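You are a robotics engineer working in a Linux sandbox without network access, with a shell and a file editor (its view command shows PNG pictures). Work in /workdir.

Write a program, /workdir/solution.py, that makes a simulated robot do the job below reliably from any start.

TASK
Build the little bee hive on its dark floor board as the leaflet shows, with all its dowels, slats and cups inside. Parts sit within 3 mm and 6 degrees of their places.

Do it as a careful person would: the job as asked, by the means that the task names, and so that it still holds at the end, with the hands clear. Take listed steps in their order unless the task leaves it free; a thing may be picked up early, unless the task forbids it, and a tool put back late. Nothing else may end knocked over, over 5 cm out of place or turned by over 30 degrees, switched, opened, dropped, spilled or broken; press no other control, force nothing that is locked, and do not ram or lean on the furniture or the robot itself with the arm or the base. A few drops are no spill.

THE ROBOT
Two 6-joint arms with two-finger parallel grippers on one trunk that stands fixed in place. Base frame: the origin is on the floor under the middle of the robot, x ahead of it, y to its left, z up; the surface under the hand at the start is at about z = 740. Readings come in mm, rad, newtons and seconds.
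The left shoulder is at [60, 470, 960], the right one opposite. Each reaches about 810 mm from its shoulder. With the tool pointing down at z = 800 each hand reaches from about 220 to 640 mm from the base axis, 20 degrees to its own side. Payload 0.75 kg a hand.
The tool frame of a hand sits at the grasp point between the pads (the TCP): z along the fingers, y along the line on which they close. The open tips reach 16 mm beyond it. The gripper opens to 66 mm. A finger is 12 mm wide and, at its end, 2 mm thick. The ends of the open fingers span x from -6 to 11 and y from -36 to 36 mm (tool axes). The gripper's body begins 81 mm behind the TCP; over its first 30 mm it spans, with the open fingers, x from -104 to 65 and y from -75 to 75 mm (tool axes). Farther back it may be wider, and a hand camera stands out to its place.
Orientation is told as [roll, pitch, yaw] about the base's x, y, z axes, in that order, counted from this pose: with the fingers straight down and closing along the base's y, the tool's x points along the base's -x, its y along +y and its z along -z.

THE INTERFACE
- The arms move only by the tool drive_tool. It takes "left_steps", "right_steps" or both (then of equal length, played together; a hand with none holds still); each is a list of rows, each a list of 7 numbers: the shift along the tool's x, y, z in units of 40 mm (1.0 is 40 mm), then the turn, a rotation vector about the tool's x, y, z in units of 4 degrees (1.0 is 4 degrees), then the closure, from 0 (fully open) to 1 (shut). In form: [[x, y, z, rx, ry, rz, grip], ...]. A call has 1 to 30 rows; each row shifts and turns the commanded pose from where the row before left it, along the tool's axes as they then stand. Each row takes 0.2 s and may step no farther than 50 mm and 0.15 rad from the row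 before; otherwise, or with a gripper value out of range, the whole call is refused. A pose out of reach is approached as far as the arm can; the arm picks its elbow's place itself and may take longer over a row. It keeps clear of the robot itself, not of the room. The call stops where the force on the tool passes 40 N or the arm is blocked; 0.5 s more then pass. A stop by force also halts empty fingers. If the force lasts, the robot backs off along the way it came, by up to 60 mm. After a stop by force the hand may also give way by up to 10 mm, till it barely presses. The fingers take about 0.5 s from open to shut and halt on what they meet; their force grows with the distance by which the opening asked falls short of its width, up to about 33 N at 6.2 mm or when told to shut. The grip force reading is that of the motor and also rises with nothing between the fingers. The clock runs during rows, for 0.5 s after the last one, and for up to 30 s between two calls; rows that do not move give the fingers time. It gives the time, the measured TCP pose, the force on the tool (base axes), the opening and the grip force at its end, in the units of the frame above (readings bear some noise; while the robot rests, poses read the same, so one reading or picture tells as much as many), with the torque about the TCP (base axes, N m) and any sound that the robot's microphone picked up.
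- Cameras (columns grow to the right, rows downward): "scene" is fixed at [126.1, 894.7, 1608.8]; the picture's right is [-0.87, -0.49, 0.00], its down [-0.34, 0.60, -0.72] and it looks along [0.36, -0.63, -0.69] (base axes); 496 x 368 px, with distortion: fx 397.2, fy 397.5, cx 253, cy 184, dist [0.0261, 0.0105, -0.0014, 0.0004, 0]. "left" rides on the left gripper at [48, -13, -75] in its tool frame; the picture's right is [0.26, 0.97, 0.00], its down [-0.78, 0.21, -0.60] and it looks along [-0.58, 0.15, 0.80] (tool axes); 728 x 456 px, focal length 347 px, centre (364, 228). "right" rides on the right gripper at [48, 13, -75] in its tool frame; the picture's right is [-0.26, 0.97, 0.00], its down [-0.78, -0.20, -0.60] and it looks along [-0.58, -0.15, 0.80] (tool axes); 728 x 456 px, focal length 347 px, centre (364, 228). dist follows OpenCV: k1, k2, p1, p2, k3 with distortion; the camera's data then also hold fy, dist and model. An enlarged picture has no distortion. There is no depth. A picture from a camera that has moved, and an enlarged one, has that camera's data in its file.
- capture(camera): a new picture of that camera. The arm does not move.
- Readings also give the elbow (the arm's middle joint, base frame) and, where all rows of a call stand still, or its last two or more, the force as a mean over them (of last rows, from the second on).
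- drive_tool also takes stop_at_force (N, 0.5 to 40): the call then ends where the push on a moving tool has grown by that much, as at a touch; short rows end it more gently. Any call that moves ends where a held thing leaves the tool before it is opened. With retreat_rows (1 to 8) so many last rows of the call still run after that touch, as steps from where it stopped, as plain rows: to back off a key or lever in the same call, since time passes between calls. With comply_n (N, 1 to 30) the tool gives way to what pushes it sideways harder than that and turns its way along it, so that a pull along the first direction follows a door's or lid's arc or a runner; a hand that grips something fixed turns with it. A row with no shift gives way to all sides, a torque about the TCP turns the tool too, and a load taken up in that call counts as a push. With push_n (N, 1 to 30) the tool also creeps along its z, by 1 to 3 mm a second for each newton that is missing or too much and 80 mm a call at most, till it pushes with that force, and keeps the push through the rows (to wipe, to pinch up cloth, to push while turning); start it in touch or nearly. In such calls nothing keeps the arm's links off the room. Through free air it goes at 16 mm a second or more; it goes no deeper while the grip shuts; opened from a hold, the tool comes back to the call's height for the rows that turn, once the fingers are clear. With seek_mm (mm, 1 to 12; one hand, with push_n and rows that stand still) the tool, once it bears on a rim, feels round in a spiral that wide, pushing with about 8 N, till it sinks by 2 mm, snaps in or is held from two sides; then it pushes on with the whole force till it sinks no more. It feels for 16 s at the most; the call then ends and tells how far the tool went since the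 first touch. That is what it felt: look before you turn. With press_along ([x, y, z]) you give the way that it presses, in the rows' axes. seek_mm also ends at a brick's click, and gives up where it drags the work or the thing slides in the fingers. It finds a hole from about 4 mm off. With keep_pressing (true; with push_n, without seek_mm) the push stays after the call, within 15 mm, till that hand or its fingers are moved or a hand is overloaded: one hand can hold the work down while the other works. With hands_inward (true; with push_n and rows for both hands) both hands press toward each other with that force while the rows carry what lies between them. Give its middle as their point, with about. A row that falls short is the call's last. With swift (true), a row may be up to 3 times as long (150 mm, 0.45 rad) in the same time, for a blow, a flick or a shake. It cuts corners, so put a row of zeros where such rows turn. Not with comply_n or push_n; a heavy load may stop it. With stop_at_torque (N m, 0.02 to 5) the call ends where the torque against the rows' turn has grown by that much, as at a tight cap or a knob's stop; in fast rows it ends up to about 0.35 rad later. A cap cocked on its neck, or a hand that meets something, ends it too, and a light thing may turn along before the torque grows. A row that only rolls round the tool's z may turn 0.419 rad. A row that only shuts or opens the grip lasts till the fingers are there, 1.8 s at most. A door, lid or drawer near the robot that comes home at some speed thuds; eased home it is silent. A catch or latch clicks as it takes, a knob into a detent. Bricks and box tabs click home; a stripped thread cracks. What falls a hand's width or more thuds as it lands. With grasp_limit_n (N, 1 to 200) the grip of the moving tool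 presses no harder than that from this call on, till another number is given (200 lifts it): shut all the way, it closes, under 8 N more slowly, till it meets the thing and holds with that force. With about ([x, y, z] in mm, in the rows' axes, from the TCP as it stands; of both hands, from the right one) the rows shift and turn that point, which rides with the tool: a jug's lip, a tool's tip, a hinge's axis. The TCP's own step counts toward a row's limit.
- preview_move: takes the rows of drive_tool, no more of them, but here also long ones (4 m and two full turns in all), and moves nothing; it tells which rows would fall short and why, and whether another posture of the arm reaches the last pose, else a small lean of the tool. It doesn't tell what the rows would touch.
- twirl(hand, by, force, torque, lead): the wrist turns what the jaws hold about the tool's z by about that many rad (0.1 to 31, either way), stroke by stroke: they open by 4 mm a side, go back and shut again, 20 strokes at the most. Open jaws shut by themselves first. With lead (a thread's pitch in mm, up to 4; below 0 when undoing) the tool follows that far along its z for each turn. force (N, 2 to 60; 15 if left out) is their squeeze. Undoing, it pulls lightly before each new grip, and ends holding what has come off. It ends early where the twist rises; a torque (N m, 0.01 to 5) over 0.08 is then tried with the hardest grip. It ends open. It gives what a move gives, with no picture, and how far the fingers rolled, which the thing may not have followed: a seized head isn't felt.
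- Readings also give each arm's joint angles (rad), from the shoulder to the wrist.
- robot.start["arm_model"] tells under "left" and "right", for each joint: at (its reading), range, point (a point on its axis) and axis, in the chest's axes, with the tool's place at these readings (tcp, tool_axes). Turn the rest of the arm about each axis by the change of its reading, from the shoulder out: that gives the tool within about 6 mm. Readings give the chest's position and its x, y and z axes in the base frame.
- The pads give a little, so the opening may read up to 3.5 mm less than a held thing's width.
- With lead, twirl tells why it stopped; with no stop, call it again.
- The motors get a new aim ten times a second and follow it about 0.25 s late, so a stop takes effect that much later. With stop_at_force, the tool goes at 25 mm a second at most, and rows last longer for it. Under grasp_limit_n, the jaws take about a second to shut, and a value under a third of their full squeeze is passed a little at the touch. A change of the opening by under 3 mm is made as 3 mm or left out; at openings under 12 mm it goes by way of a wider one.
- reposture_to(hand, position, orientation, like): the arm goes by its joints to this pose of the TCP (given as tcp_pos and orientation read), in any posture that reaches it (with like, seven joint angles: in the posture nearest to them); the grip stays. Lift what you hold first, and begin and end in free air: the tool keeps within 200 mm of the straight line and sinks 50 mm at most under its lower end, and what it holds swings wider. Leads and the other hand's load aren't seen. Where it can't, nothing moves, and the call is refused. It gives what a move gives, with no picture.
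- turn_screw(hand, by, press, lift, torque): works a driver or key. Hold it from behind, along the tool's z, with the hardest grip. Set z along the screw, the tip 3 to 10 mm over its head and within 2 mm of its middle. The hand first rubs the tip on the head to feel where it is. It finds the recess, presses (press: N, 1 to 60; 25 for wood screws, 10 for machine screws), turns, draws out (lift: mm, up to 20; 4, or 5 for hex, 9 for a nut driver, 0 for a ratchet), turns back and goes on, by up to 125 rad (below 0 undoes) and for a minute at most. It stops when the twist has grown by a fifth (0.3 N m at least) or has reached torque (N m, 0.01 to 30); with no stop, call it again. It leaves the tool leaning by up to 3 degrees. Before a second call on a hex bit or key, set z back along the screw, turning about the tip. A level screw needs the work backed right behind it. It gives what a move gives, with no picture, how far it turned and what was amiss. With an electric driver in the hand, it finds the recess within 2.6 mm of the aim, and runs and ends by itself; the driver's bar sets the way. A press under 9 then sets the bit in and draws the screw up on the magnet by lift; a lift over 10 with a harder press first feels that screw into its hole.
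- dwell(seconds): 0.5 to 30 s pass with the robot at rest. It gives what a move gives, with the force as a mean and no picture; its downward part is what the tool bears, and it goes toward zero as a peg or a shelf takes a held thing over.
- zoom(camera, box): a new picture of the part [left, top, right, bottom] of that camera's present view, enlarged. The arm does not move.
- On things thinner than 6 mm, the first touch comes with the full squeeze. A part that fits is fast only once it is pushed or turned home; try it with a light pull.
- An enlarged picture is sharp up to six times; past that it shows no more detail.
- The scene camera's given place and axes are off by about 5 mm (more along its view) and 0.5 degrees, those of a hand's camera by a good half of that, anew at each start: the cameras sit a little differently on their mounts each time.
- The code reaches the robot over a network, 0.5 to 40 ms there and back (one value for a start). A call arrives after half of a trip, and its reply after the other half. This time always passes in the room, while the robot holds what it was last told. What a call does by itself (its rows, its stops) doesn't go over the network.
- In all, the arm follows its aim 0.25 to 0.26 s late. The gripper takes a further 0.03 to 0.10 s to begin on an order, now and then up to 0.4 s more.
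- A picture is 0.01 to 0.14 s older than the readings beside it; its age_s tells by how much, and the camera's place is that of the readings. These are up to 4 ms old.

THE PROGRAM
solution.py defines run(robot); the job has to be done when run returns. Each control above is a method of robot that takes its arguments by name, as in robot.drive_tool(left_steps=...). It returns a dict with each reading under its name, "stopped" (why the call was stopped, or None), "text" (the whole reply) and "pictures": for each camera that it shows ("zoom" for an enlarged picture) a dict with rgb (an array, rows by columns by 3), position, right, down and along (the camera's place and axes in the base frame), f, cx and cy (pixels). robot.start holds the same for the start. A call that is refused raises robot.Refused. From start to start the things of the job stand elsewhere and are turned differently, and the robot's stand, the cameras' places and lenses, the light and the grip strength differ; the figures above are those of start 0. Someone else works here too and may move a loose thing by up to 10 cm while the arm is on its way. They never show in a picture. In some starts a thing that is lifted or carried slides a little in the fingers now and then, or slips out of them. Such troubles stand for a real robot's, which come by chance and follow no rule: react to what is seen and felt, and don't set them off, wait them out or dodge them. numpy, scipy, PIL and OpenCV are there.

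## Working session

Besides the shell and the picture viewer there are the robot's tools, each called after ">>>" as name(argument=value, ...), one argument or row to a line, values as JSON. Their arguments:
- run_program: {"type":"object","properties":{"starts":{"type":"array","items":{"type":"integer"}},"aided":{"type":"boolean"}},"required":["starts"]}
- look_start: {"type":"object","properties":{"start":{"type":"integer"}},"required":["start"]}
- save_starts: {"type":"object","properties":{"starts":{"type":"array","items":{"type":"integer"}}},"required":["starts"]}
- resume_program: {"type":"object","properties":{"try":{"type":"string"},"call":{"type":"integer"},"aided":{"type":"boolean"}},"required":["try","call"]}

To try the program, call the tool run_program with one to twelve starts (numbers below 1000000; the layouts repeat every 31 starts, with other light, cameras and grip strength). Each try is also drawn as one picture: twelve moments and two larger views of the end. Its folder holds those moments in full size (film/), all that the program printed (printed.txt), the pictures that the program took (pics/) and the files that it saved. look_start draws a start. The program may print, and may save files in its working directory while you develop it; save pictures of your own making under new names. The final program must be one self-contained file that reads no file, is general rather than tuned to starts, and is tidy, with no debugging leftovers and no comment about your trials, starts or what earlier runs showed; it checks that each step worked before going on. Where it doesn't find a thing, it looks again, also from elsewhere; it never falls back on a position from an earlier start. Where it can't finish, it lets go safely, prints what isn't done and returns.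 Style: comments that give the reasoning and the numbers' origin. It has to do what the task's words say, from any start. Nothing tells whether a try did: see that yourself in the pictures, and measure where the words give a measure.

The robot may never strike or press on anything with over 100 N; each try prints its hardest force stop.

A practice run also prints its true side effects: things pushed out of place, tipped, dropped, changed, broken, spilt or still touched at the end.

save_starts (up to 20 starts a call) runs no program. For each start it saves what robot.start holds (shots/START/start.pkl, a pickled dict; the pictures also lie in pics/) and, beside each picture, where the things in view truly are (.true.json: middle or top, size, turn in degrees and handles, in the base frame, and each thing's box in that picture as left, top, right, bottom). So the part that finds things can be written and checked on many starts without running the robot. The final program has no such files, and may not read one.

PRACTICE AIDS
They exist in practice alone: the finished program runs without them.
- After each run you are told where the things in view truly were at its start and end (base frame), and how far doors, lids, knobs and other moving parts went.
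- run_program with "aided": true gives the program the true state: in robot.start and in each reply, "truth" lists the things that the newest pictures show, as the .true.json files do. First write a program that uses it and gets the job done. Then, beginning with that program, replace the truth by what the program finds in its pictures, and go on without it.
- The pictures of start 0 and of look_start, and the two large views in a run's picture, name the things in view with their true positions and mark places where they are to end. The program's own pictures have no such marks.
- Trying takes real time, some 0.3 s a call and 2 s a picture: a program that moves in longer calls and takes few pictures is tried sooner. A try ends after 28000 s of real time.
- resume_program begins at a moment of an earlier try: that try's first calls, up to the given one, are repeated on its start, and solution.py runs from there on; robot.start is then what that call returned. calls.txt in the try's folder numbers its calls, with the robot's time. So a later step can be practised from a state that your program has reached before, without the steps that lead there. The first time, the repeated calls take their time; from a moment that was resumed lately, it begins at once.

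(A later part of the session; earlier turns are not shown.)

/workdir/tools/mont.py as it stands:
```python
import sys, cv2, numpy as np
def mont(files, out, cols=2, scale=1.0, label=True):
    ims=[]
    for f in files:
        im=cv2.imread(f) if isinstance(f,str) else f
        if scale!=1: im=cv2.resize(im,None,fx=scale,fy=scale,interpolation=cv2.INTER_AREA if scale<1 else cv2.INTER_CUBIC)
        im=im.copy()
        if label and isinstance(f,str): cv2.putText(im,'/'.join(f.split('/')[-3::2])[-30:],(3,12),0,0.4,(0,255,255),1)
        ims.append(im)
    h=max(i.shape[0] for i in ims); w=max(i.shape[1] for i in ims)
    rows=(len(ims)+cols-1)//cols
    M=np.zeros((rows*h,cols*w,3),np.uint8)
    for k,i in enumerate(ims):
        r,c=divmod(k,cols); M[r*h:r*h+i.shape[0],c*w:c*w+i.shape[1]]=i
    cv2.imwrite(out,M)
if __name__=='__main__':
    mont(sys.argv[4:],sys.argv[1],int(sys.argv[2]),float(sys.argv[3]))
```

```bash
cd /workdir; cat src/c_shapes.py
```

```text
# ---------------------------------------------------------------------------------------------
# The parts.  Each part's frame is as it sits in the finished hive: the origin is under its
# middle, x points to the back, z up.  Sizes were measured in enlarged pictures.
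# ---------------------------------------------------------------------------------------------

# Colours as log(red / green), log(blue / green) and log brightness, each less that of the grey
# table: the mean and the spread that they show in pictures.
PAINTS = dict(
    wood=((0.26, -0.30, 0.0), (0.07, 0.06, 0.35)), dark=((0.28, -0.20, -0.18), (0.06, 0.07, 0.35)),
    pale=((0.12, -0.24, 0.15), (0.06, 0.07, 0.35)), bamboo=((0.0, -0.37, 0.2), (0.08, 0.12, 0.35)),
    blue=((-0.5, 0.47, -0.4), (0.2, 0.17, 0.6)), yellow=((0.15, -1.05, -0.25), (0.1, 0.35, 0.6)),
    white=((-0.02, 0.04, 0.1), (0.06, 0.06, 0.4)), green=((-0.57, -0.34, -0.25), (0.15, 0.15, 0.6)),
    red=((0.9, -0.11, -0.55), (0.22, 0.15, 0.6)), orange=((0.5, -0.9, -0.55), (0.15, 0.33, 0.7)),
    brown=((0.33, -0.11, -0.5), (0.07, 0.07, 0.35)), paper=((-0.02, 0.04, 0.45), (0.06, 0.06, 0.2)))


def grid(x0, x1, y0, y1, z0, z1, pitch):
    """Points that fill a block, a face or a line, at most pitch apart."""
    axes = [np.linspace(a, b, int(np.ceil(abs(b - a) / pitch)) + 1) for a, b in ((x0, x1), (y0, y1), (z0, z1))]
    return np.stack(np.meshgrid(*axes), -1).reshape(-1, 3)


def square(x, y, z, pitch):
    """Points on the level outline of a rectangle that reaches x and y from the middle."""
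    return np.vstack([grid(*sides, z, z, pitch) for k in (-1, 1)
                      for sides in ((-x, x, k * y, k * y), (k * x, k * x, -y, y))])


def ring(r, z, count):
    a = np.arange(count) * 2 * np.pi / count
    return np.c_[r * np.cos(a), r * np.sin(a), z + 0 * a]


class Shape:
    """A part's sharp edges (as points 1 mm apart), its colours and its bulk (blocks and barrels)."""

    def __init__(self):
        self.points, self.tangents = np.zeros((0, 3)), np.zeros((0, 3))
        self.marks = np.zeros(0, bool)      # edges that tell the part's front, or where it ends
        self.small = np.zeros(0, bool)      # holes, notches and the like
        self.blocks, self.barrels = np.zeros((0, 2, 3)), []
        self.pieces = []                    # the corners of each block and barrel
        self.cloud = np.zeros((0, 3))       # points all over the underside, and the top corners
        self.stances = [np.eye(4)]          # the ways in which it can rest on the level 0
        self.skin = []                      # paint, points, their normal or None, weight
        self.clarity = 1.0                  # how much of its edges shows, against the other parts'

    @property
    def big(self):
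        return len(self.points) > 800

    @property
    def middle(self):
        return (self.cloud.min(0) + self.cloud.max(0)) / 2

    @property
    def topples(self):
        return len(self.stances) > 1

    def may_lie(self, axis, *angles):
        """It may also lie turned by these angles (degrees) about its x or y."""
        outline = np.vstack([self.cloud, self.points])
        for T in turn(axis, rad(angles)):
            self.stances.append(shift(*-apply(T, self.middle)[:2], -apply(T, outline)[:, 2].min()) @ T)

    def paint(self, name, points, normal=None, weight=1.0):
        """Points of this colour; with a weight below 0, points beside the part that aren't."""
        self.skin.append((name, points, normal, weight))
        return self

    def add(self, points, tangents, mark):
        self.points = np.vstack([self.points, points])
        self.tangents = np.vstack([self.tangents, np.broadcast_to(tangents, points.shape)])
        self.marks = np.r_[self.marks, np.full(len(points), mark)]
        self.small = np.r_[self.small, np.full(len(points), len(points) < 50)]
        return self

    def line(self, a, b, mark=False):
        a, b = np.array(a, float), np.array(b, float)
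        length = norm(b - a)
        along = np.arange(1.0, length - 0.9)            # corners are rounded: leave them out
        return self.add(a + along[:, None] * (b - a) / length, (b - a) / length, mark)

    def outline(self, corners, mark=False):
        for a, b in zip(corners, corners[1:] + corners[:1]):
            self.line(a, b, mark)
        return self

    def rect(self, x0, x1, y0, y1, z, mark=False):
        return self.outline([(x0, y0, z), (x1, y0, z), (x1, y1, z), (x0, y1, z)], mark)

    def circle(self, centre, r, mark=False, axis=2):
        out = np.roll(ring(1, 0, max(int(2 * np.pi * r), 48)), axis - 2, axis=1)
        return self.add(centre + r * out, np.cross(np.eye(3)[axis], out), mark)

    def wires(self, x0, x1, y0, y1, z0, z1, mark=False):
        for x, y in itertools.product((x0, x1), (y0, y1)):
            self.line((x, y, z0), (x, y, z1), mark)
        return self.rect(x0, x1, y0, y1, z0, mark).rect(x0, x1, y0, y1, z1, mark)

    def bulk(self, x0, x1, y0, y1, z0, z1):
        self.blocks = np.concatenate([self.blocks, [np.sort([(x0, y0, z0), (x1, y1, z1)], 0)]])
        self.pieces.append(grid(x0, x1, y0, y1, z0, z1, 1000))
        self.cloud = np.vstack([self.cloud, grid(x0, x1, y0, y1, z0, z0, 12), self.pieces[-1][1::2]])
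        return self

    def block(self, *sides, mark=False):
        return self.bulk(*sides).wires(*sides, mark=mark)

    def barrel(self, r, z0, z1):
        self.barrels.append((r, z0, z1))
        self.pieces.append(np.vstack([ring(r, z0, 12), ring(r, z1, 12)]))
        self.cloud = np.vstack([self.cloud, ring(r, z0, 8), ring(r, z1, 8)])
        return self

    def edges(self, eye):
        """Points and tangents of all edges, with the outlines of round things as seen from eye."""
        points, tangents = [self.points], [self.tangents]
        for r, z0, z1 in self.barrels:
            z = np.arange(z0 + 0.5, z1, 0.7)
            half = np.arccos(min(r / max(norm(eye[:2]), 1e-6), 1))
            for a in np.arctan2(eye[1], eye[0]) + np.array([-half, half]):
                points.append(np.c_[r * np.cos(a) + 0 * z, r * np.sin(a) + 0 * z, z])
                tangents.append(np.tile(UP, (len(z), 1)))
        extra = (0, sum(map(len, points[1:])))
        return (np.vstack(points), np.vstack(tangents), np.pad(self.marks, extra),
                np.pad(self.small, extra, constant_values=True))

    def hides(self, points, eye, slack=0.35):
        """Which points have this shape between them and the eye (all in the shape's frame)."""
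        ray = eye - points
        ray[np.abs(ray) < 1e-9] = 1e-9
        hidden = np.zeros(len(points), bool)
        if len(self.blocks):
            sides = self.blocks + np.array([slack, -slack])[:, None]
            t = (sides[:, :, None] - points) / ray
            enter, leave = t.min(1).max(-1), t.max(1).min(-1)
            hidden |= (np.maximum(enter, 0) < np.minimum(leave, 1)).any(0)
        for r, z0, z1 in self.barrels:
            t = np.clip((np.array([[z0 + slack], [z1 - slack]]) - points[:, 2]) / ray[:, 2], 0, 1)
            nearest = -(points[:, :2] * ray[:, :2]).sum(1) / (ray[:, :2] ** 2).sum(1)
            nearest = np.clip(nearest, t.min(0), t.max(0))
            hidden |= (t[0] != t[1]) & (norm(points[:, :2] + nearest[:, None] * ray[:, :2], axis=1) < r - slack)
        return hidden


FLOOR_H, NEST_H, BROOD_H, HONEY_H = 30.0, 60.0, 50.0, 45.0
HOLES, HOLE_R = [(-45, 70), (-45, -70)], 5.4        # for the dowels, alike on all three levels
NOTCHES = (36, 0, -36)                              # for the slats, in the nest box
CUP_SEATS, HONEY_FLOOR = [(-12, 27), (-12, -27)], 12.0
LID_PLUG, LID_TOP = 6.0, 22.0


def box_shape(height, colour, notches=()):
    """A frame, 160 mm square, of 20 mm walls."""
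    s = Shape().wires(-80, 80, -80, 80, 0, height)
    s.paint("wood", square(73, 73, height, 18)).paint("wood", square(88, 88, height, 22), weight=-0.6)
    for k in (-1, 1):
        s.bulk(60 * k, 80 * k, -80, 80, 0, height).bulk(-80, 80, 60 * k, 80 * k, 0, height)
        s.paint(colour, grid(80 * k, 80 * k, -66, 66, 12, height - 12, 40), (k, 0, 0), 0.5)
        s.paint(colour, grid(-66, 66, 80 * k, 80 * k, 12, height - 12, 40), (0, k, 0), 0.5)
    wall = [(60, 60)]
    for y in notches:
        wall += [(60, y + 6.5), (70.7, y + 6.5), (70.7, y - 6.5), (60, y - 6.5)]
    wall.append((60, -60))
    return s.outline([(k * x, k * y, height) for k in (1, -1) for x, y in wall])


def make_shapes():
    floor = Shape().block(-110, 95, -100, 100, 0, FLOOR_H)
    nest = box_shape(NEST_H, "blue", NOTCHES).rect(-60, 60, -60, 60, 0).circle((-80, 0, 21.6), 4.5, True, axis=0)
    brood = box_shape(BROOD_H, "yellow").rect(-60, 60, -60, 60, 0)
    for shape, top in ((floor, FLOOR_H), (nest, NEST_H), (brood, BROOD_H)):
        for x, y in HOLES:
            shape.circle((x, y, top), HOLE_R, mark=True)
    honey = box_shape(HONEY_H, "white").bulk(-60, 60, -60, 60, 0, HONEY_FLOOR)
    honey.rect(42.5, 52, -45, 45, HONEY_FLOOR, mark=True)
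    for x, y in CUP_SEATS:
        honey.circle((x, y, HONEY_FLOOR), 15, mark=True)
    lid = Shape().block(-80, 80, -80, 80, LID_PLUG, LID_TOP).bulk(-60, 60, -60, 60, 0, LID_PLUG)
    lid.circle((0, 0, LID_TOP), 7.5)
    tray = Shape().block(-40, 40, -90, 90, 0, 18).rect(-2.7, 2.7, -74.5, -34.5, 18, mark=True)
    rest = Shape()
    for k in (-1, 1):
        nest.block(-90, -86, k * 13.7, k * 26.3, 0, 30, mark=True).bulk(-86, -80, k * 20.5, k * 26.3, 0, 30)
        lid.block(k * 41.5, k * 58.5, -69.5, 69.5, LID_TOP, 39, mark=True)
        rest.block(k * 40, k * 50, -60, 60, 0, 12)
        for y in (-0.5, 35, 70.5):
            tray.circle((k * 20, y, 18), HOLE_R, mark=True)
    plate = Shape().block(-2.5, 2.5, -20, 20, 0, 50).bulk(-17.5, -2.5, -4, 4, 14, 22)
    plate.circle((-17.5, 0, 18), 5, mark=True, axis=0).circle((-2.5, 0, 18), 5, mark=True, axis=0)
    dowel = Shape().barrel(5, 3, 27).circle((0, 0, 30), 3.3).circle((0, 0, 0), 3.3)
    cup = Shape().barrel(14, 0, 26).circle((0, 0, 0), 14).circle((0, 0, 26), 14).circle((0, 0, 26), 12)
    bung = Shape().barrel(7, 0, 14).barrel(12, 15, 26).circle((0, 0, 0), 7)
    bung.circle((0, 0, 15), 11.8).circle((0, 0, 27), 11.3)
    dowel.may_lie(1, 90)
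    cup.may_lie(1, 90, 180)
    bung.may_lie(1, 90, 72, 180)            # the odd angles: propped on the bung's stem or the plate's tube
    plate.may_lie(1, 90, -41, -119)
    plate.may_lie(0, 90, -90)
    lid.clarity = bung.clarity = 0.85       # both are dark, with rounded edges
    slat = Shape().block(-70, 70, -6, 6, 0, 8)
    slat.marks, rest.marks = np.abs(slat.points[:, 0]) == 70, np.abs(rest.points[:, 1]) == 60
    leaflet = Shape().outline([(0, -212.5, 0), (0, 212.5, 0), (142, 212.5, 265), (142, -212.5, 265)])
    for x in range(0, 142, 8):
        leaflet.bulk(x, 200, -212, 212, x * 1.87, (x + 8) * 1.87)
    for colour, sides in (("green", (14, 32, -160, -122)), ("paper", (3, 3, -205, 205)),
                          ("paper", (136, 136, -205, 40)), ("paper", (10, 130, 208, 208))):
        leaflet.paint(colour, grid(*sides, 0, 0, 14) @ [[1, 0, 1.87], [0, 1, 0], [0, 0, 0]], (-0.88, 0, 0.47))
    for shape, colour, inside, beside in (
            (floor, "dark", grid(-102, 87, -92, 92, 30, 30, 32), square(112, 110, 15, 28) - [7.5, 0, 0]),
            (lid, "green", grid(-72, 72, -72, 72, 22, 22, 25), square(92, 92, 14, 24)),
            (tray, "pale", grid(-33, 33, -83, 83, 18, 18, 24), square(50, 100, 9, 20)),
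            (slat, "bamboo", grid(-65, 65, 0, 0, 7, 7, 10), square(80, 15, 4, 20)),
            (plate, "red", grid(0, 0, -15, 15, 6, 44, 10), square(0, 27, 25, 54)),
            (cup, "orange", np.vstack([ring(10, 10, 6), ring(10, 22, 6)]), ring(28, 13, 8)),
            (bung, "brown", np.vstack([ring(7, 18, 6), ring(7, 26, 6)]), ring(22, 20, 8)),
            (dowel, "pale", grid(0, 0, 0, 0, 5, 27, 4), ring(12, 20, 8))):
        shape.paint(colour, inside).paint(colour, beside, weight=-0.7)
    return dict(floor=floor, nest=nest, brood=brood, honey=honey, lid=lid, plate=plate, dowel=dowel, cup=cup,
                bung=bung, slat=slat, tray=tray, rest=rest, leaflet=leaflet)


SHAPES = make_shapes()


class Part(Frame):
    def __init__(self, belief, kind, parent, local, sigma):
        super().__init__(belief, parent, local, sigma)
        self.kind, self.shape = kind, SHAPES.get(kind)
        self.built = kind == "floor"    # belongs to the hive
        self.lost = False               # isn't where it is believed to be
        self.doubted = False            # is built in, but a picture has missed it there

    @property
    def toppled(self):
        return self.shape.topples and lean_of(self.T) > 0.4

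    @property
    def centre(self):
        """A frame in its middle, with the base's axes."""
        return pose(p=apply(self.T, self.shape.middle))


def pieces_of(parts):
    return [apply(T, piece) for part in parts for T in [part.T] for piece in part.shape.pieces]


class Relief:
    """How high things stand, as a map with a pixel to the mm.  The hand always comes from above,
    so where it clears this map it also clears all on its way down."""

    CORNER, SIZE = np.array([0, -900]), np.array([1150, 1950])
    STAND = grid(0, 186, -900, 1050, TABLE, 843, 2000)      # the robot's own, as preview_move tells of it

    def __init__(self, pieces):
        self.pieces, self.maps = sorted([self.STAND, *pieces], key=lambda piece: piece[:, 2].max()), {}

    def height(self, points, margin=0):
        """The highest top within margin mm of each point."""
        if margin not in self.maps:
            image = self.maps[margin] = np.full(self.SIZE[::-1], TABLE, np.float32)
            for piece in self.pieces:
                hull = cv2.convexHull(np.round(piece[:, :2] - self.CORNER).astype(np.int32))
                cv2.fillConvexPoly(image, hull, piece[:, 2].max())
                cv2.polylines(image, [hull], True, piece[:, 2].max(), max(2 * margin, 1))
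        ij = np.clip(points[..., :2] - self.CORNER + 0.5, 0, self.SIZE - 1).astype(np.int32)
        return self.maps[margin][ij[..., 1], ij[..., 0]]

    def headroom(self, T, cloud, margin):
        """For each pose, how far the cloud is above all that lies within margin mm of it."""
        room = [(points[..., 2] - self.height(points, margin)).min(-1)
                for k in range(0, len(T), 500) for points in [apply(T[k:k + 500], cloud)]]
        return np.concatenate(room or [[]])

    def settle(self, T, shape):
        """Where a part comes to rest if it falls at T: on the plane that holds its middle lowest."""
        heights = self.height(apply(on_table(T), shape.cloud), 1) - shape.cloud[:, 2]
        plane = np.c_[np.ones(len(heights)), shape.cloud[:, :2]]
        z, dx, dy = linprog([1, 0, 0], -plane, -heights, bounds=[(TABLE, None), (-0.5, 0.5), (-0.5, 0.5)]).x
        return upright(*T[:2, 3], z, yaw_of(T)) @ twist([0, 0, 0, np.arctan(dy), -np.arctan(dx), 0])
```

```bash
cd /workdir; cat tools/slip_dev.py; cat tools/dev.py | head -80; ls runs/047_start344 runs/047_start344/ck | head -100; cat tools/ed.py
```

```text
"""practice of the recovery: parts are let fall in mid carry"""
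import sys; sys.path.insert(0,'/workdir/tools')
from dev import *
import traceback
rng=np.random.default_rng(startno())
BIG=[k for k,s in enumerate(STEPS) if SHAPES[s[0]].big]; SMALL=[k for k in range(len(STEPS)) if k not in BIG]
DROPS=set(rng.choice(BIG,2,replace=False))|set(rng.choice(SMALL,1))
armed=[None]
pick=hv.Worker.pick; send=hv.Arm.send
def new_pick(self,part,leg):
    pick(self,part,leg)
    if len(self.done) in DROPS and not part.toppled: DROPS.remove(len(self.done)); armed[0]=self
def new_send(arm,rows):
    if armed[0] is None or not arm.held: return send(arm,rows)
    w,armed[0]=armed[0],None
    k=int(rng.integers(2,max(3,min(len(rows)-1,17)))); wide=float(max(0,1-(arm.how.width+16)/66))
    rows=rows[:k]+[r[:6]+[wide] for r in rows[k:k+2]]
    arm.robot.drive_tool(**{arm.hand+'_steps':rows})
    arm.note(arm.robot.drive_tool(**{arm.hand+'_steps':[[0]*6+[1.0]]})); arm.restart(spread(6,0.7))
    r=arm.robot.capture(camera='scene')
    note('DROPPED',arm.held.kind,'row',k,arm.held.T[:3,3],'gap',arm.gap,[(t['centre'],t['yaw'],t['tilt']) for t in r.get('truth') or [] if KIND.get(t['name'])==arm.held.kind and norm(np.array(t['centre'][:2])-arm.held.T[:2,3])<200])
    hv.save_note(w,'dropped')
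    raise Trouble('let fall')
hv.Worker.pick=new_pick; hv.Arm.send=new_send
def run(robot):
    try:
        hv.run(setup(robot))
    except Exception:
        note(traceback.format_exc())
import sys,os,time,json,pickle
os.environ.setdefault('OMP_NUM_THREADS','1'); sys.path.insert(0,'/workdir/tools')
import numpy as np, cv2
from hive import *
import hive as hv
from mont import mont
np.set_printoptions(precision=2,suppress=True,linewidth=190)
KIND={'nest box':'nest','brood box':'brood','honey box':'honey','hive lid':'lid','hive dowel':'dowel','entrance plate':'plate','bamboo slat':'slat','feeder cup':'cup','vent bung':'bung','hive floor':'floor','slat rest':'rest','dowel block':'tray'}
def tpose(t):
    k=KIND.get(t['name']); c=t['centre']
    P=upright(c[0],c[1],t['foot_top_z'][0],rad(t['yaw']+90))
    return k,P@shift({'nest':5,'plate':7.5,'floor':7.5}.get(k,0))
def truth(s):
    T={}
    for c in ['scene','left','right']:
        for t in json.load(open(f'/workdir/shots/{s%31}/pics/000_{c}.true.json'))['things']: T[(t['name'],tuple(t['centre']))]=t
    return [x for x in map(tpose,T.values()) if x[0]]
def deg6(x): return np.r_[x[:3],np.degrees(x[3:])]
def draw(fit,scale=1,im=None):
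    view=fit.view
    if im is None:
        im=view.rgb[:,:,::-1].copy(); im[view.robot>0]=im[view.robot>0]*.7+np.array([50,0,0])
        if scale!=1: im=cv2.resize(im,None,fx=scale,fy=scale,interpolation=cv2.INTER_CUBIC)
    for e in fit.edges:
        for (u,v),h in zip(e.uv,e.hits()):
            cv2.circle(im,(int(((u+.5)*scale-.5)*16),int(((v+.5)*scale-.5)*16)),14,(0,255,0) if h>.4 else (255,0,255),-1,cv2.LINE_AA,4)
    return im
class Rec:
    """records all replies"""
    def __init__(s,robot): s.r=robot; s.start=robot.start; s.Refused=robot.Refused; s.log=[]
    def __getattr__(s,n):
        def f(**k):
            r=getattr(s.r,n)(**k); s.log.append((n,k,r)); return r
        return f
class Play:
    def __init__(s,start,log): s.start=start; s.log=list(log); s.Refused=RuntimeError
    def __getattr__(s,n):
        def f(**k):
            m,_,r=s.log.pop(0); assert m==n,(m,n); return r
        return f
def startno(): return int(os.getcwd().split('start')[-1].split('_')[0])
np.set_printoptions(precision=1,suppress=True,linewidth=190,floatmode='fixed')
class Count:
    """counts calls; logs stops, sounds and the truth"""
    def __init__(s,robot): s.r=robot; s.start=robot.start; s.Refused=robot.Refused; s.known={}; s.limit=1e9
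    def __getattr__(s,n):
        if n.startswith('__'): raise AttributeError(n)
        def f(**k):
            if hv.CALLS[0]>s.limit: raise RuntimeError('too many calls')
            r=getattr(s.r,n)(**k); hv.CALLS[0]+=1; hv.CALLS[1]=r.get('clock',hv.CALLS[1])
            extra=[l for l in r['text'].split('\n') if l.strip() and l.split(':')[0] not in s.start and not l.startswith(('left_','right_','chest','clock'))]
            if n not in('capture','zoom') and (r['stopped'] or 'out of reach' in r['text'] or any('sound' in l or 'hear' in l or 'thud' in l or 'click' in l for l in extra) or n!='drive_tool' or 'push_n' in k): note('   REPLY',r['stopped'],' | '.join(extra)[:400])
            pickle.dump((hv.CALLS[0],n,k,{a:({c:{x:y for x,y in p.items() if x!='rgb'} for c,p in b.items()} if a=='pictures' else b) for a,b in r.items() if a not in('text','truth')}),open('replies.pkl','ab'))
            if n=='capture' and r.get('truth'): pickle.dump((hv.CALLS[0],r['truth']),open('truth.pkl','ab'))
            return r
        return f
def setup(robot):
    hv.LOG=open('log.txt','w'); os.makedirs('see',exist_ok=True); os.makedirs('ck',exist_ok=True); hv.PICS='see'; hv.SAVE[0]=checkpoint; return Count(robot)
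def bind(w,R):
    w.robot=R
    for a in w.arms.values(): a.robot=R
class Slim(pickle.Pickler):
    def persistent_id(s,o):
        if isinstance(o,Shape):
            for k,v in SHAPES.items():
                if v is o: return k
class Fat(pickle.Unpickler):
    def persistent_load(s,k): return SHAPES[k]
def checkpoint(w,tag='',extra=None):
    R=w.robot; bind(w,None)
    if tag is None: smooth=extra.smooth; extra.smooth=None
    with open('ck/%s%04d.pkl'%('v' if tag is None else '',hv.CALLS[0]),'wb') as f: Slim(f).dump((w,hv.CALLS,extra))
    bind(w,R)
    if tag is None: extra.smooth=smooth
    else: note('CHECKPOINT',tag,'t=%.0f cpu=%.0f'%(hv.CALLS[1],time.process_time()))
def resume(R,path):
    w,c,extra=Fat(open(path,'rb')).load(); hv.CALLS[:]=c; bind(w,R)
    if isinstance(extra,View): extra.smooth=cv2.GaussianBlur(extra.rgb.astype(np.float32),(0,0),0.8)
    return w,extra
def unpickle(path):
runs/047_start344:
calls.txt
ck
film.png
log.txt
moves.pkl
printed.txt
replies.pkl
see
solution.py
truth.pkl

runs/047_start344/ck:
v0095.pkl
v0124.pkl
v0249.pkl
v0495.pkl
v0498.pkl
v0501.pkl
v0504.pkl
v0507.pkl
v0510.pkl
v0515.pkl
v0518.pkl
v0523.pkl
v0526.pkl
v0531.pkl
v0534.pkl
v0539.pkl
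v0542.pkl
v0547.pkl
v0550.pkl
v0555.pkl
v0558.pkl
v0563.pkl
v0566.pkl
v0569.pkl
v0572.pkl
v0575.pkl
v0578.pkl
v0581.pkl
def sub(f,a,b):
    s=open('/workdir/src/'+f.replace('.py','')+'.py').read(); assert s.count(a)==1,(f,a,s.count(a)); open('/workdir/src/'+f.replace('.py','')+'.py','w').write(s.replace(a,b))
def span(f,a,b,new):
    """replaces from a up to (not including) b; b=None: to the end"""
    s=open('/workdir/src/'+f.replace('.py','')+'.py').read(); assert s.count(a)==1,(f,a,s.count(a)); i=s.index(a); j=len(s) if b is None else s.index(b,i)
    open('/workdir/src/'+f.replace('.py','')+'.py','w').write(s[:i]+new+s[j:])
```

```bash
cd /workdir; df -h . | tail -1; du -sh runs; ls runs/047_start344/see | head -80 | tr '\n' ' '; echo; ls runs/047_start345/ck | tr '\n' ' '; echo; grep -n "DROPPED\|FOUND\|TROUBLE\|LEG" runs/047_start344/log.txt | cut -c1-220 | head -60; cat tools/notes.py
```

```text
/dev/vda        252G   16G   66G  19% /
14G	runs
0072.jpg 0076.jpg 0079.jpg 0081.jpg 0084.jpg 0089.jpg 0095.jpg 0099.jpg 0103.jpg 0106.jpg 0108.jpg 0111.jpg 0118.jpg 0124.jpg 0126.jpg 0130.jpg 0133.jpg 0141.jpg 0144.jpg 0146.jpg 0150.jpg 0153.jpg 0155.jpg 0158.jpg 0162.jpg 0171.jpg 0173.jpg 0177.jpg 0180.jpg 0182.jpg 0185.jpg 0193.jpg 0199.jpg 0204.jpg 0208.jpg 0211.jpg 0214.jpg 0223.jpg 0227.jpg 0230.jpg 0232.jpg 0235.jpg 0243.jpg 0249.jpg 0252.jpg 0256.jpg 0259.jpg 0261.jpg 0264.jpg 0272.jpg 0278.jpg 0280.jpg 0284.jpg 0287.jpg 0296.jpg 0299.jpg 0302.jpg 0306.jpg 0313.jpg 0316.jpg 0318.jpg 0322.jpg 0325.jpg 0327.jpg 0330.jpg 0339.jpg 0345.jpg 0348.jpg 0350.jpg 0354.jpg 0357.jpg 0359.jpg 0362.jpg 0366.jpg 0372.jpg 0375.jpg 0378.jpg 0381.jpg 0384.jpg 0386.jpg 
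v0095.pkl v0122.pkl 
105:70 LEG dowel right True tilt 20 [306.6 -78.7 740.0] [500.5 -53.8 756.8]
136:95 LEG dowel left True tilt 10 [408.1  95.2 740.0] [500.6  86.6 756.8]
170:124 LEG nest left True tilt 20 [606.6 232.6 739.9] [545.4  16.6 770.0]
180:136 DROPPED nest row 15 [552.1  17.1 840.0] gap 0.0 [([564.0, 47.0, 800.0], -76.0, 0)]
182:136 TROUBLE let fall
192:144 FOUND nest [12.3 28.1 -8.3  0.5 -5.7 11.1] [564.4  45.2 770.3] lean 0.1
193:144 LEG nest left True tilt 28 [564.4  45.2 770.3] [545.5  16.4 770.0]
227:171 LEG plate left True tilt 10 [405.2 357.4 740.0] [462.8  16.0 790.9]
261:199 LEG slat right False tilt 10 [ 393.2 -192.5  752.0] [343.5 -33.1 740.0]
276:219 LEG slat left True tilt 20 [342.7 -33.3 740.0] [546.6  53.5 821.3]
311:249 LEG slat right True tilt 46 [ 404.0 -152.4  752.0] [545.0  17.8 821.3]
346:278 LEG slat right True tilt 35 [ 382.1 -233.3  752.0] [543.9 -20.0 821.4]
356:290 DROPPED slat row 13 [545.0 -19.1 845.4] gap 0.0 [([549.0, 19.0, 825.0], -90.0, 0), ([549.0, 55.0, 825.0], 90.0, 0), ([530.0, -28.0, 809.0], -90.0, 31)]
358:290 TROUBLE let fall
369:299 FOUND slat [-81.9 201.3 -75.0  22.0  22.1  87.3] [463.1 182.1 755.5] lean 28.2
370:299 LEG slat left True tilt 35 [463.1 182.1 755.5] [543.6 -20.4 821.4]
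378:307 TROUBLE the fingers missed the slat
389:316 FOUND slat [  78.6 -130.8   70.0   19.7  -18.5   87.7] [541.9  51.3 823.9] lean 2.6
390:316 LEG slat left True tilt 35 [541.9  51.3 823.9] [543.7 -20.5 821.4]
433:348 LEG dowel left True tilt 28 [322.8 339.0 740.0] [496.4 -53.1 817.0]
487:384 FOUND slat [-16.8 -37.9   8.5   1.7  -1.0  -0.3] [525.6  13.5 829.7] lean 2.0
488:384 LEG slat left True tilt 28 [525.6  13.5 829.7] [542.4  51.4 821.2]
566:435 FOUND slat [-16.1 -73.5   9.9  -1.7   1.7  -0.4] [524.9 -21.1 831.1] lean 2.4
621:447 FOUND slat [-10.4 -36.5  14.3   9.6  -0.4   0.1] [530.1 -20.3 835.6] lean 9.6
622:447 LEG slat left True tilt 41 [526.6 -19.4 825.8] [540.7  52.2 821.2]
709:486 FOUND slat [  0.6  82.4   9.0  -6.8  -8.9 179.3] [531.1  61.5 845.4] lean 5.3
734:498 FOUND slat [ -2.4   4.0  -5.1 -19.4  -2.0  -4.1] [528.7  65.5 840.2] lean 23.9
749:510 FOUND slat [ -35.2 -155.1  -33.2   -7.4    2.3   85.7] [ 504.8 -175.2  788.1] lean 7.0
750:510 LEG slat left True tilt 20 [530.3  67.8 840.5] [540.7  51.9 821.2]
754:512 TROUBLE something isn't where it was
759:518 LEG slat left True tilt 20 [522.4  71.1 839.8] [540.8  52.1 821.2]
762:520 TROUBLE something isn't where it was
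767:526 LEG slat left True tilt 20 [521.9  71.2 839.8] [540.8  52.1 821.2]
771:528 TROUBLE something isn't where it was
776:534 LEG slat left True tilt 20 [513.5  81.4 839.9] [540.8  52.1 821.2]
779:536 TROUBLE something isn't where it was
784:542 LEG slat left True tilt 20 [513.2  81.7 839.6] [540.9  52.1 821.2]
787:544 TROUBLE something isn't where it was
792:550 LEG slat left True tilt 20 [513.1  81.8 839.5] [540.9  52.1 821.2]
795:552 TROUBLE something isn't where it was
800:558 LEG slat left True tilt 10 [513.1  81.8 839.4] [540.9  52.1 821.2]
804:560 TROUBLE something isn't where it was
1039:634 LEG slat left True tilt 20 [542.6  55.6 819.7] [540.8  52.0 821.2]
1047:642 TROUBLE the fingers missed the slat
1052:652 LEG slat left False tilt 10 [543.0  56.1 818.3] [510.9 228.0 740.0]
1059:659 TROUBLE the fingers missed the slat
1064:668 LEG slat left True tilt 20 [543.5  56.6 817.1] [540.8  51.9 821.2]
1071:675 TROUBLE the fingers missed the slat
1076:685 LEG slat left True tilt 20 [543.7  56.8 816.7] [540.8  51.9 821.2]
1083:692 TROUBLE the fingers missed the slat
1088:702 LEG slat left True tilt 20 [543.8  56.8 816.5] [540.8  51.9 821.2]
1095:709 TROUBLE the fingers missed the slat
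1100:718 LEG slat left True tilt 20 [543.9  56.9 816.3] [540.8  51.9 821.2]
1106:724 TROUBLE the slat isn't between the fingers
1111:731 LEG slat left False tilt 10 [543.9  57.0 816.2] [534.8 275.4 740.0]
1118:738 TROUBLE the fingers missed the slat
1123:747 LEG slat left False tilt 10 [544.0  57.1 816.1] [415.2 560.2 740.0]
1130:754 TROUBLE the fingers missed the slat
1135:764 LEG slat left False tilt -10 [544.1  57.1 816.0] [510.9 228.0 740.0]
1141:771 TROUBLE the slat isn't between the fingers

import pickle
LOG=None; PICS=None; CALLS=[0,0.]; TAG=['']; MOVES=[]; SAVE=[None]
np.set_printoptions(precision=1,suppress=True,linewidth=190,floatmode='fixed')
def deg6(x): return np.r_[x[:3],np.degrees(x[3:])]
def note(*a):
    if LOG: print('%d'%CALLS[0],*a,file=LOG,flush=True)
def move_note(arm,path,aims,pushes,onward):
    if LOG: pickle.dump(dict(call=CALLS[0],hand=arm.hand,path=np.array(path),aims=np.array(aims),push=pushes,onward=onward,q=arm.q,way=arm.way,learnt=arm.lag.x.copy(),load=arm.how.kg if arm.held else 0,at=apply(arm.held.local,(0,0,20)) if arm.held else None,force=arm.force),open('moves.pkl','ab'))
def save_note(w,tag,extra=None):
    if SAVE[0]: SAVE[0](w,tag,extra)
def fitting_note(f,tag,T=None):
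    off=untwist(f.now() if T is None else f.now()@inv(inv(f.place())@T@f.part.local@inv(f.spin)))
    note(' '+tag,deg6(off),'F',f.arm.force,'h %.1f'%f.height())
def state_note(w,view):
    import sys
    f=sys._getframe(2)
    if f.f_code.co_name=='look_in_hand': f=f.f_back
    TAG[0]=f.f_code.co_name
    if SAVE[0]: SAVE[0](w,None,view)
def picture_note(view,fit,seen):
    note('  see',TAG[0],' '.join('%s%.0f/%d'%(p.kind[:2],100*q,n) for p,(q,n) in seen.items() if n>5))
    if PICS:
        im=view.rgb[:,:,::-1].copy()
        for e in fit.edges if fit else ():
            for (u,v),h in zip(e.uv,e.hits()): cv2.circle(im,(int(u*16),int(v*16)),14,(0,255,0) if h>.4 else (255,0,255),-1,cv2.LINE_AA,4)
        cv2.putText(im,'%d %s'%(CALLS[0],TAG[0]),(4,450),0,.6,(0,255,255),2); cv2.imwrite('%s/%04d.jpg'%(PICS,CALLS[0]),im,[cv2.IMWRITE_JPEG_QUALITY,88])
def checkpoint_note(w):
    k=len(w.done)-1
    if k<0: note('PARTS',' '.join(p.kind for p in w.parts))
    save_note(w,'survey' if k<0 else 'step %d'%k)
    if hasattr(w.robot,'limit'): w.robot.limit=CALLS[0]+500
```

```bash
cd /workdir; cat src/f_arm.py
```

```text
# ---------------------------------------------------------------------------------------------
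# The arms.  Link lengths and joint ranges are those of robot.start["arm_model"].
# ---------------------------------------------------------------------------------------------

UPPER_ARM, FOREARM, HAND = np.array([59.55, 0, 300]), 300.0, 199.7
DOWN = np.diag([-1.0, 1.0, -1.0])       # the tool's axes with the fingers straight down
# Only one posture is used: elbow up and short of stretched (0.2), wrist bent down.
LOWEST = np.array([-2.2, -1.2, 0.36, -2.6, 0.25, -2.9])
HIGHEST = np.array([2.2, 1.215, 2.6, 2.6, 2.1, 2.9])
STOPS = np.array([[-3.05, -1.81, 0.2, -3.05, -1.83, -3.05], [3.05, 1.218, 3.1, 3.05, 2.19, 3.05]])


def shoulder(hand):
    return shift(60, -470 * SIDE[hand], 960)


def chain(hand, q):
    """The tool's pose on the shoulder, and each joint's axis and a point on it."""
    s, q = SIDE[hand], np.transpose(q)
    upper = rot(2, s * q[0]) @ rot(1, q[1])
    fore = upper @ rot(1, q[2])
    bent = fore @ rot(2, s * q[3]) @ rot(1, q[4])
    elbow = upper @ UPPER_ARM
    wrist = elbow + FOREARM * fore[..., 2]
    axes = [s * UP + 0 * elbow, upper[..., 1], fore[..., 1], s * fore[..., 2], bent[..., 1], s * bent[..., 2]]
    points = [0 * elbow, 0 * elbow, elbow, wrist, wrist, wrist]
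    return pose(bent @ rot(2, s * q[5]), wrist + HAND * bent[..., 2]), np.array(axes), np.array(points)


def joint_jacobian(hand, q):
    """The tool's shift and turn, in base axes, for a turn of each joint."""
    T, axes, points = chain(hand, q)
    return np.c_[np.cross(axes, T[:3, 3] - points), axes].T


def solve(hand, T):
    """The joint angles for tool poses on the shoulder; out of reach, the elbow is stretched."""
    s, upper, kink = SIDE[hand], norm(UPPER_ARM), np.arctan2(UPPER_ARM[0], UPPER_ARM[2])
    w = T[..., :3, 3] - HAND * T[..., :3, 2]
    waist = np.arctan2(w[..., 1], w[..., 0])
    bend = np.arccos(np.clip(((w * w).sum(-1) - upper ** 2 - FOREARM ** 2) / (2 * upper * FOREARM), -1, 0.997))
    lift = np.arctan2(norm(w[..., :2], axis=-1), w[..., 2]) - kink - np.arctan2(
        FOREARM * np.sin(bend), upper + FOREARM * np.cos(bend))
    M = np.swapaxes(rot(2, waist) @ rot(1, lift + bend + kink), -1, -2) @ T[..., :3, :3]
    return np.stack([s * waist, lift, bend + kink, s * np.arctan2(M[..., 1, 2], M[..., 0, 2]),
                     np.arccos(np.clip(M[..., 2, 2], -1, 1)), s * np.arctan2(M[..., 2, 1], -M[..., 2, 0])], -1)


def slack(q):
    """How far, in rad, the joints are from the nearest end of the range in use.  That range leaves out
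    the corner with the arm both nearly stretched and nearly level, where it falls short of its aims."""
    return np.minimum(np.minimum(q - LOWEST, HIGHEST - q).min(-1), 0.9 + 0.5 * q[..., 2] - q[..., 1])


def pointing(heading, tilt):
    """The tool's axes with the fingers tilted from straight down toward the heading."""
    return rot(2, heading) @ rot(1, -np.asarray(tilt)) @ DOWN


class Links(Frame):
    """The arm from the shoulder to the tool.  Its local is the joints' offsets from their readings."""

    def __init__(self, belief, base, hand):
        # Seen against the parts, the wrist's readings are off by some degrees, the others by under one.
        super().__init__(belief, base, np.zeros(6), rad([0.8, 0.5, 0.6, 3, 3.5, 3.5]))
        self.hand, self.q = hand, None

    def stepped(self, step):
        return self.local if step is None else self.local + step[self.index]

    def on_parent(self, step):
        return chain(self.hand, self.q + self.stepped(step))[0]

    def own_jacobian(self):
        _, axes, points = chain(self.hand, self.q + self.local)
        return adjoint(self.parent.T) @ np.c_[np.cross(points, axes), axes].T


# The gripper in its tool frame, measured in pictures of it; a finger's y counts from its face.
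TIP_X, TIP_Z = 2.9, 16.0                # the middle of a fingertip's edge, which is 9.5 mm long
FINGER = [np.array([(-1.9, 0.2, 16), (7.6, 0.2, 16), (7.6, 2.9, 16), (-1.9, 2.9, 16), (18.5, 4, -36),
                    (18.5, 24, -36), (-20.5, 5, -36), (-20.5, 24, -36)]),
          np.array([(x, y, z) for x, z in ((18, -36), (26, -42), (29.5, -50), (27, -58), (20, -75),
                                           (-20, -36), (-28, -54), (-24, -75)) for y in (4.5, 26)])]
BODY = [np.array(list(itertools.product(*sides)), float) for sides in (
    ((-32, 32), (-76, 76), (-108, -70)),        # the rail
    ((25, 68), (-28, 28), (-92, -66)),          # the camera
    ((-106, -25), (-28, 28), (-145, -95)),      # the housing opposite it
    ((-34, 34), (-34, 34), (-240, -100)))]      # the wrist
FULL_GAP = 66.0


def fingers(gap):
    return [(piece + [0, gap / 2, 0]) * [1, k, 1] for k in (-1, 1) for piece in FINGER]


def finger_edges(gap):
    s = Shape()
    for k in (-1, 1):
        y = gap / 2 + 0.2
        s.line((-1.9, k * y, 16), (7.6, k * y, 16))
        s.line((-1.9, k * y, 16), (-19.7, k * (y + 4.9), -34))
        s.line((7.6, k * (y + 2.9), 16), (13.9, k * (y + 15.2), -14))
    return s


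class Lag:
    """By how much an arm's joints fall behind their aims, learnt as it moves (a Kalman filter).

    The unknowns, six of each: how far the commanded pose is from the one kept count of (a twist
    about the shoulder), the joints' softness (rad for each N m), their friction (rad), and a rest
    that holds only near one posture.  The first values were fitted to readings of this kind of arm.
    """

    REST = rad([0.08, 0.1, 0.1, 0.05, 0.05, 0.05])
    SCATTER = spread(0.8, 0.11)         # every row that moves is aimed amiss by about this much
    DRIFT = spread(0.08, 0.008)         # and this much of it stays

    def __init__(self, hand):
        self.hand = hand
        self.x = rad([*[0] * 6, 0.16, 0.16, 0.15, 1, 0.8, 1, 0.27, 0.25, 0.33, 0.12, 0.07, 0.24, *[0] * 6])
        self.P = np.diag(rad([*[0] * 6, 0, 0.015, 0.025, 0.12, 0.15, 0, 0.07, 0.05, 0.08, 0.04, 0.04, 0.06,
                              *np.degrees(self.REST)]) ** 2)

    def forget_rest(self, keep):
        self.x[18:] *= keep
        self.P[18:] *= keep
        self.P[:, 18:] *= keep
        self.P[18:, 18:] += np.diag(self.REST ** 2 * (1 - keep ** 2))

    def stray(self, aim, sigma):
        """Allows that the commanded pose has strayed from aim by about sigma."""
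        L = adjoint(pose(p=aim[:3, 3])) * sigma
        self.P[:6, :6] += L @ L.T

    def terms(self, q, way, load, at):
        """The lag for each unknown.  way is 1, -1 or 0 (at rest) for each joint; the load is a force
        in base axes that acts at a place in the tool frame."""
        T, axes, points = chain(self.hand, q)
        forces = [(1, 0.8 * GRAVITY, 0.68 * points[2]), (2, 0.73 * GRAVITY, 0.38 * points[2] + 0.62 * points[3]),
                  (5, 0.77 * GRAVITY, apply(T, (-8, 0, -135))), (5, load, apply(T, at))]
        torque = sum((np.cross(point - points, force) * axes).sum(1) * (np.arange(6) <= last) / 1000
                     for last, force, point in forces)
        friction = 1 + np.abs(torque) * [0, 0.26, 0.09, 0.5, 0.7, 0]        # it grows with the load
        offset = np.linalg.solve(joint_jacobian(self.hand, q), adjoint(pose(p=-T[:3, 3])))
        return np.c_[offset, np.diag(torque), np.diag(-way * friction), np.eye(6)]

    def learn(self, aim, q, terms, miss, doubt):
        """Takes in by how much the joints missed q, and gives the commanded pose as it then seems.
        A miss far out of the usual, as when the hand has met something, counts only if it repeats."""
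        J = joint_jacobian(self.hand, q)
        scatter = np.linalg.solve(J, np.diag(self.SCATTER))
        S = terms @ self.P @ terms.T + scatter @ scatter.T + np.diag(doubt ** 2)
        surprise = max(1, miss @ np.linalg.solve(S, miss) / 20)
        gain = self.P @ terms.T @ inv(S) / surprise ** 2
        self.x, self.P = self.x + gain @ miss, self.P - gain @ terms @ self.P
        if surprise > 2:
            self.stray(aim, 0.3 * np.abs(J @ miss))
        aim, self.x[:6] = twist(self.x[:6]) @ aim, 0
        return aim


class Arm:
    """Moves one arm, in terms of where its tool truly is.

    The motors are aimed past the wanted angles by what the joints will lag: the sag under the
    arm's weight, and the friction against the way each joint turns.
    """

    WANDER = spread(0.45, 0.13)         # what the offsets of base and joints leave unexplained

    def __init__(self, robot, belief, hand):
        self.robot, self.belief, self.hand, s = robot, belief, hand, SIDE[hand]
        self.base = Frame(belief, None, shoulder(hand), spread([12, 4, 1.5], [0.3, 0.3, 0]))
        self.links = Links(belief, self.base, hand)
        self.tool = Frame(belief, self.links, np.eye(4), self.WANDER)
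        mount = pose(rot(2, rad(90 + 14.85 * s)) @ rot(0, rad(-36.65)), (48.3, 12.6 * s, -74.9))
        self.camera = Frame(belief, self.tool, mount, spread([2, 2, 5], 0.3))
        self.tips = Part(belief, "fingers", self.tool, np.eye(4), spread(0, 0))
        self.held, self.how, self.grip, self.lag, self.open_view = None, None, 0.0, Lag(hand), None
        self.note(robot.start)
        self.restart(spread(1.5, 0.15))

    def restart(self, sigma):
        """Starts counting the commanded pose anew: the arm hangs under it by its sag."""
        self.wanted, self.way = self.q, np.zeros(6, int)
        self.aim = chain(self.hand, self.q - self.terms(self.q) @ self.lag.x)[0]
        self.lag.stray(self.aim, sigma)

    @property
    def aligned(self):
        """Whether pictures have told how far the wrist's readings are off."""
        return self.belief.P[self.links.index, self.links.index].diagonal().max() < rad(1) ** 2

    def note(self, reply):
        """Takes in the readings.  The joint angles come in coarse steps, so the pose refines them."""
        h = self.hand
        q = np.delete(reply[h + "_joint angles"], 2)
        read = pose(Rotation.from_euler("xyz", reply[h + "_orientation"]).as_matrix() @ DOWN, reply[h + "_tcp_pos"])
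        noise = spread(0.1, 0.05)
        J = joint_jacobian(h, q) / noise[:, None]
        miss = between(shoulder(h) @ chain(h, q)[0], read) / noise
        self.q = q + np.linalg.solve(J.T @ J + np.eye(6) / 0.001 ** 2, J.T @ miss)
        self.gap, self.force = reply[h + "_finger_gap"], np.array(reply[h + "_wrist_force"])
        self.suppose(self.q)

    def suppose(self, q):
        """Sets the frames to these readings.  What wanders is forgotten over about half a rad."""
        if self.links.q is not None:
            self.belief.fade(self.tool, np.exp(-2 * norm(q - self.links.q)), self.WANDER)
        self.links.q = q

    def joints_for(self, T):
        """The readings at which the tool truly is at T."""
        return solve(self.hand, inv(self.base.T) @ T @ inv(self.tool.local)) - self.links.local

    def tool_at(self, q):
        return self.base.T @ chain(self.hand, q + self.links.local)[0] @ self.tool.local

    def terms(self, q, push=0):
        if self.held:
            return self.lag.terms(q, self.way, self.how.kg * GRAVITY - push, apply(self.held.local, (0, 0, 20)))
        return self.lag.terms(q, self.way, np.zeros(3) - push, (TIP_X, 0, TIP_Z))

    def drive(self, aims, stride):
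        """Sends the motors through these joint angles, one to a row (0.2 s) of stride mm at most."""
        rows = []
        for q in np.clip(aims, *STOPS):
            step = between(self.aim, chain(self.hand, q)[0])
            pieces = int(max(norm(step[:3]) / stride, norm(step[3:]) / 0.145)) + 1      # a row may turn 0.15 rad
            for _ in range(pieces):
                before, self.aim = self.aim, moved(self.aim, step / pieces)
                rows.append([*map(float, untwist(inv(before) @ self.aim) / spread(40, 4)), self.grip])
        self.lag.stray(self.aim, Lag.DRIFT * np.sqrt(len(rows)))
        for k in range(0, len(rows), 30):
            self.send(rows[k:k + 30])

    def send(self, rows):
        try:
            reply = self.robot.drive_tool(**{self.hand + "_steps": rows})
        except self.robot.Refused as refusal:
            self.restart(spread(1.5, 0.15))
            raise Trouble("a move of the %s arm was refused: %s" % (self.hand, refusal))
        self.note(reply)
        if reply["stopped"] or "out of reach" in reply["text"]:       # either one changes the commanded pose
            self.restart(spread(6, 0.7))
            raise Trouble("the %s arm was stopped: %s" % (self.hand, reply["stopped"] or "out of reach"))

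    def follow(self, path, push=0, onward=False, stride=48):
        """Moves through these readings, one to a row, while the hand presses with the force push.
        With onward it carries on from where the last move was to end, not from where it did, and so
        leaves joints alone that needn't turn."""
        self.lag.forget_rest(np.exp(-2 * norm(path[-1] - self.wanted)))
        last, aims = self.wanted if onward else self.q, []
        for q in path:
            turning = np.abs(q - last) > rad(0.1)
            self.way = np.where(turning, np.sign(q - last), self.way).astype(int)
            last = np.where(turning, q, last)
            aims.append(q - self.terms(q, push) @ self.lag.x)
        self.wanted = path[-1]
        self.drive(aims, stride)
        move_note(self, path, aims, push, onward)

    def fly(self, path, onward=False, stride=48):
        """Moves through free air, and learns from where it ends.  A joint that hardly turned may have
        stuck anywhere within its friction, and one that ended fast hasn't settled."""
        steps = np.diff([self.q, *path], axis=0)
        self.follow(path, 0, onward, stride)
        idle = steps[-3:].sum(0) * self.way < rad(0.7)
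        doubt = rad(0.06) + idle * rad([0.2, 0.5, 0.4, 0.15, 0.1, 0.25]) + 0.04 * np.abs(steps[-1])
        self.aim = self.lag.learn(self.aim, self.wanted, self.terms(self.wanted), self.q - self.wanted, doubt)

    def rows_between(self, a, b, pace):
        """Readings on a straight line from a to b, about pace mm of the hand's way apart, eased."""
        step = joint_jacobian(self.hand, (a + b) / 2) @ (b - a)
        count = int(max(norm(step[:3]), 300 * norm(step[3:]), 200 * np.abs(b - a).max()) / pace) + 1
        s = np.linspace(0, 1, count + 1 + (count > 2))[1:]
        return a + (0.5 * s + 0.25 - 0.25 * np.cos(np.pi * s))[:, None] * (b - a)

    def line(self, start, end, pace):
        """Readings that take the tool on a straight line between two poses, about pace mm apart."""
        step = between(start, end)
        count = int(max(norm(step[:3]), 150 * norm(step[3:])) / pace) + 1
        path = self.joints_for(np.array([moved(start, step * k / count) for k in range(1, count + 1)]))
        if slack(path).min() < -0.17 or np.abs(path[0] - self.q).max() > 1:
            note("reach", self.q, path)
            raise Trouble("the %s arm can't reach there" % self.hand)
        return path

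    def go(self, T, pace=15):
        """Goes straight to T.  The aims get no big jump, which would set a stretched arm swinging."""
        self.fly(self.line(self.tool.T, T, pace), stride=1.3 * pace)

    def approach(self, T):
        """Comes to T from a little above, to about a mm.  Small steps
        stick, so every joint turns by a degree or more, the way it will turn on going farther down;
        the others' ways are picked so that the hand comes in as steeply as it can."""
        q = self.joints_for(T)
        down = q - self.joints_for(shift(z=12) @ T)
        ways = np.array(list(itertools.product((-1, 1), repeat=6)))
        ways = ways[((ways * down > 0) | (np.abs(down) < rad(0.3))).all(1)]
        steps = ways * np.maximum(np.abs(down), rad([0.8, 0.8, 0.8, 1.3, 1.3, 1.3]))
        motion = steps @ joint_jacobian(self.hand, q)[:3].T
        step = steps[np.argmin(norm(motion[:, :2], axis=1) + 0.5 * motion[:, 2] - 0.3 * ways @ self.way)]
        self.fly(q - np.array([1, 1, 0.6, 0.25, 0])[:, None] * step)

    def polar(self, inward, radius, z, tilt):
        """A tool pose by its angle from straight ahead (degrees, toward the other arm) and its tilt."""
        heading = rad(inward) * SIDE[self.hand]
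        return pose(pointing(heading, rad(tilt)), apply(shoulder(self.hand) @ turn(2, heading), (radius, 0, z - 960)))

    def ask_gap(self, gap):
        self.grip = float(np.clip(1 - gap / FULL_GAP, 0, 1))

    def set_grip(self, gap):
        self.ask_gap(gap)
        self.send([[0] * 6 + [self.grip]])

    def picture(self, masked=True):
        """A view from the hand's camera.  It is up to 0.14 s old, so the arm first comes to rest."""
        time.sleep(0.3)
        view = View(self.robot.capture(camera=self.hand)["pictures"][self.hand], self)
        for piece in fingers(self.gap) if masked else ():
            view.paint_robot(apply(inv(self.camera.local), piece), view.f / 110)
        if masked and self.gap > FULL_GAP - 2:
            self.open_view = view       # tells what the open fingers hide
        return view

    def find_mount(self):
        """The camera sits some mm off its told place; its own view of the fingers tells how."""
        for gap in (FULL_GAP, 30, 12, FULL_GAP):
            self.set_grip(gap)
            self.tips.shape = finger_edges(self.gap)
            fit = Fit(self.picture(masked=False), [self.tips])
            if fit.quality()[0] > 0.6:
                fit.accept()
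```

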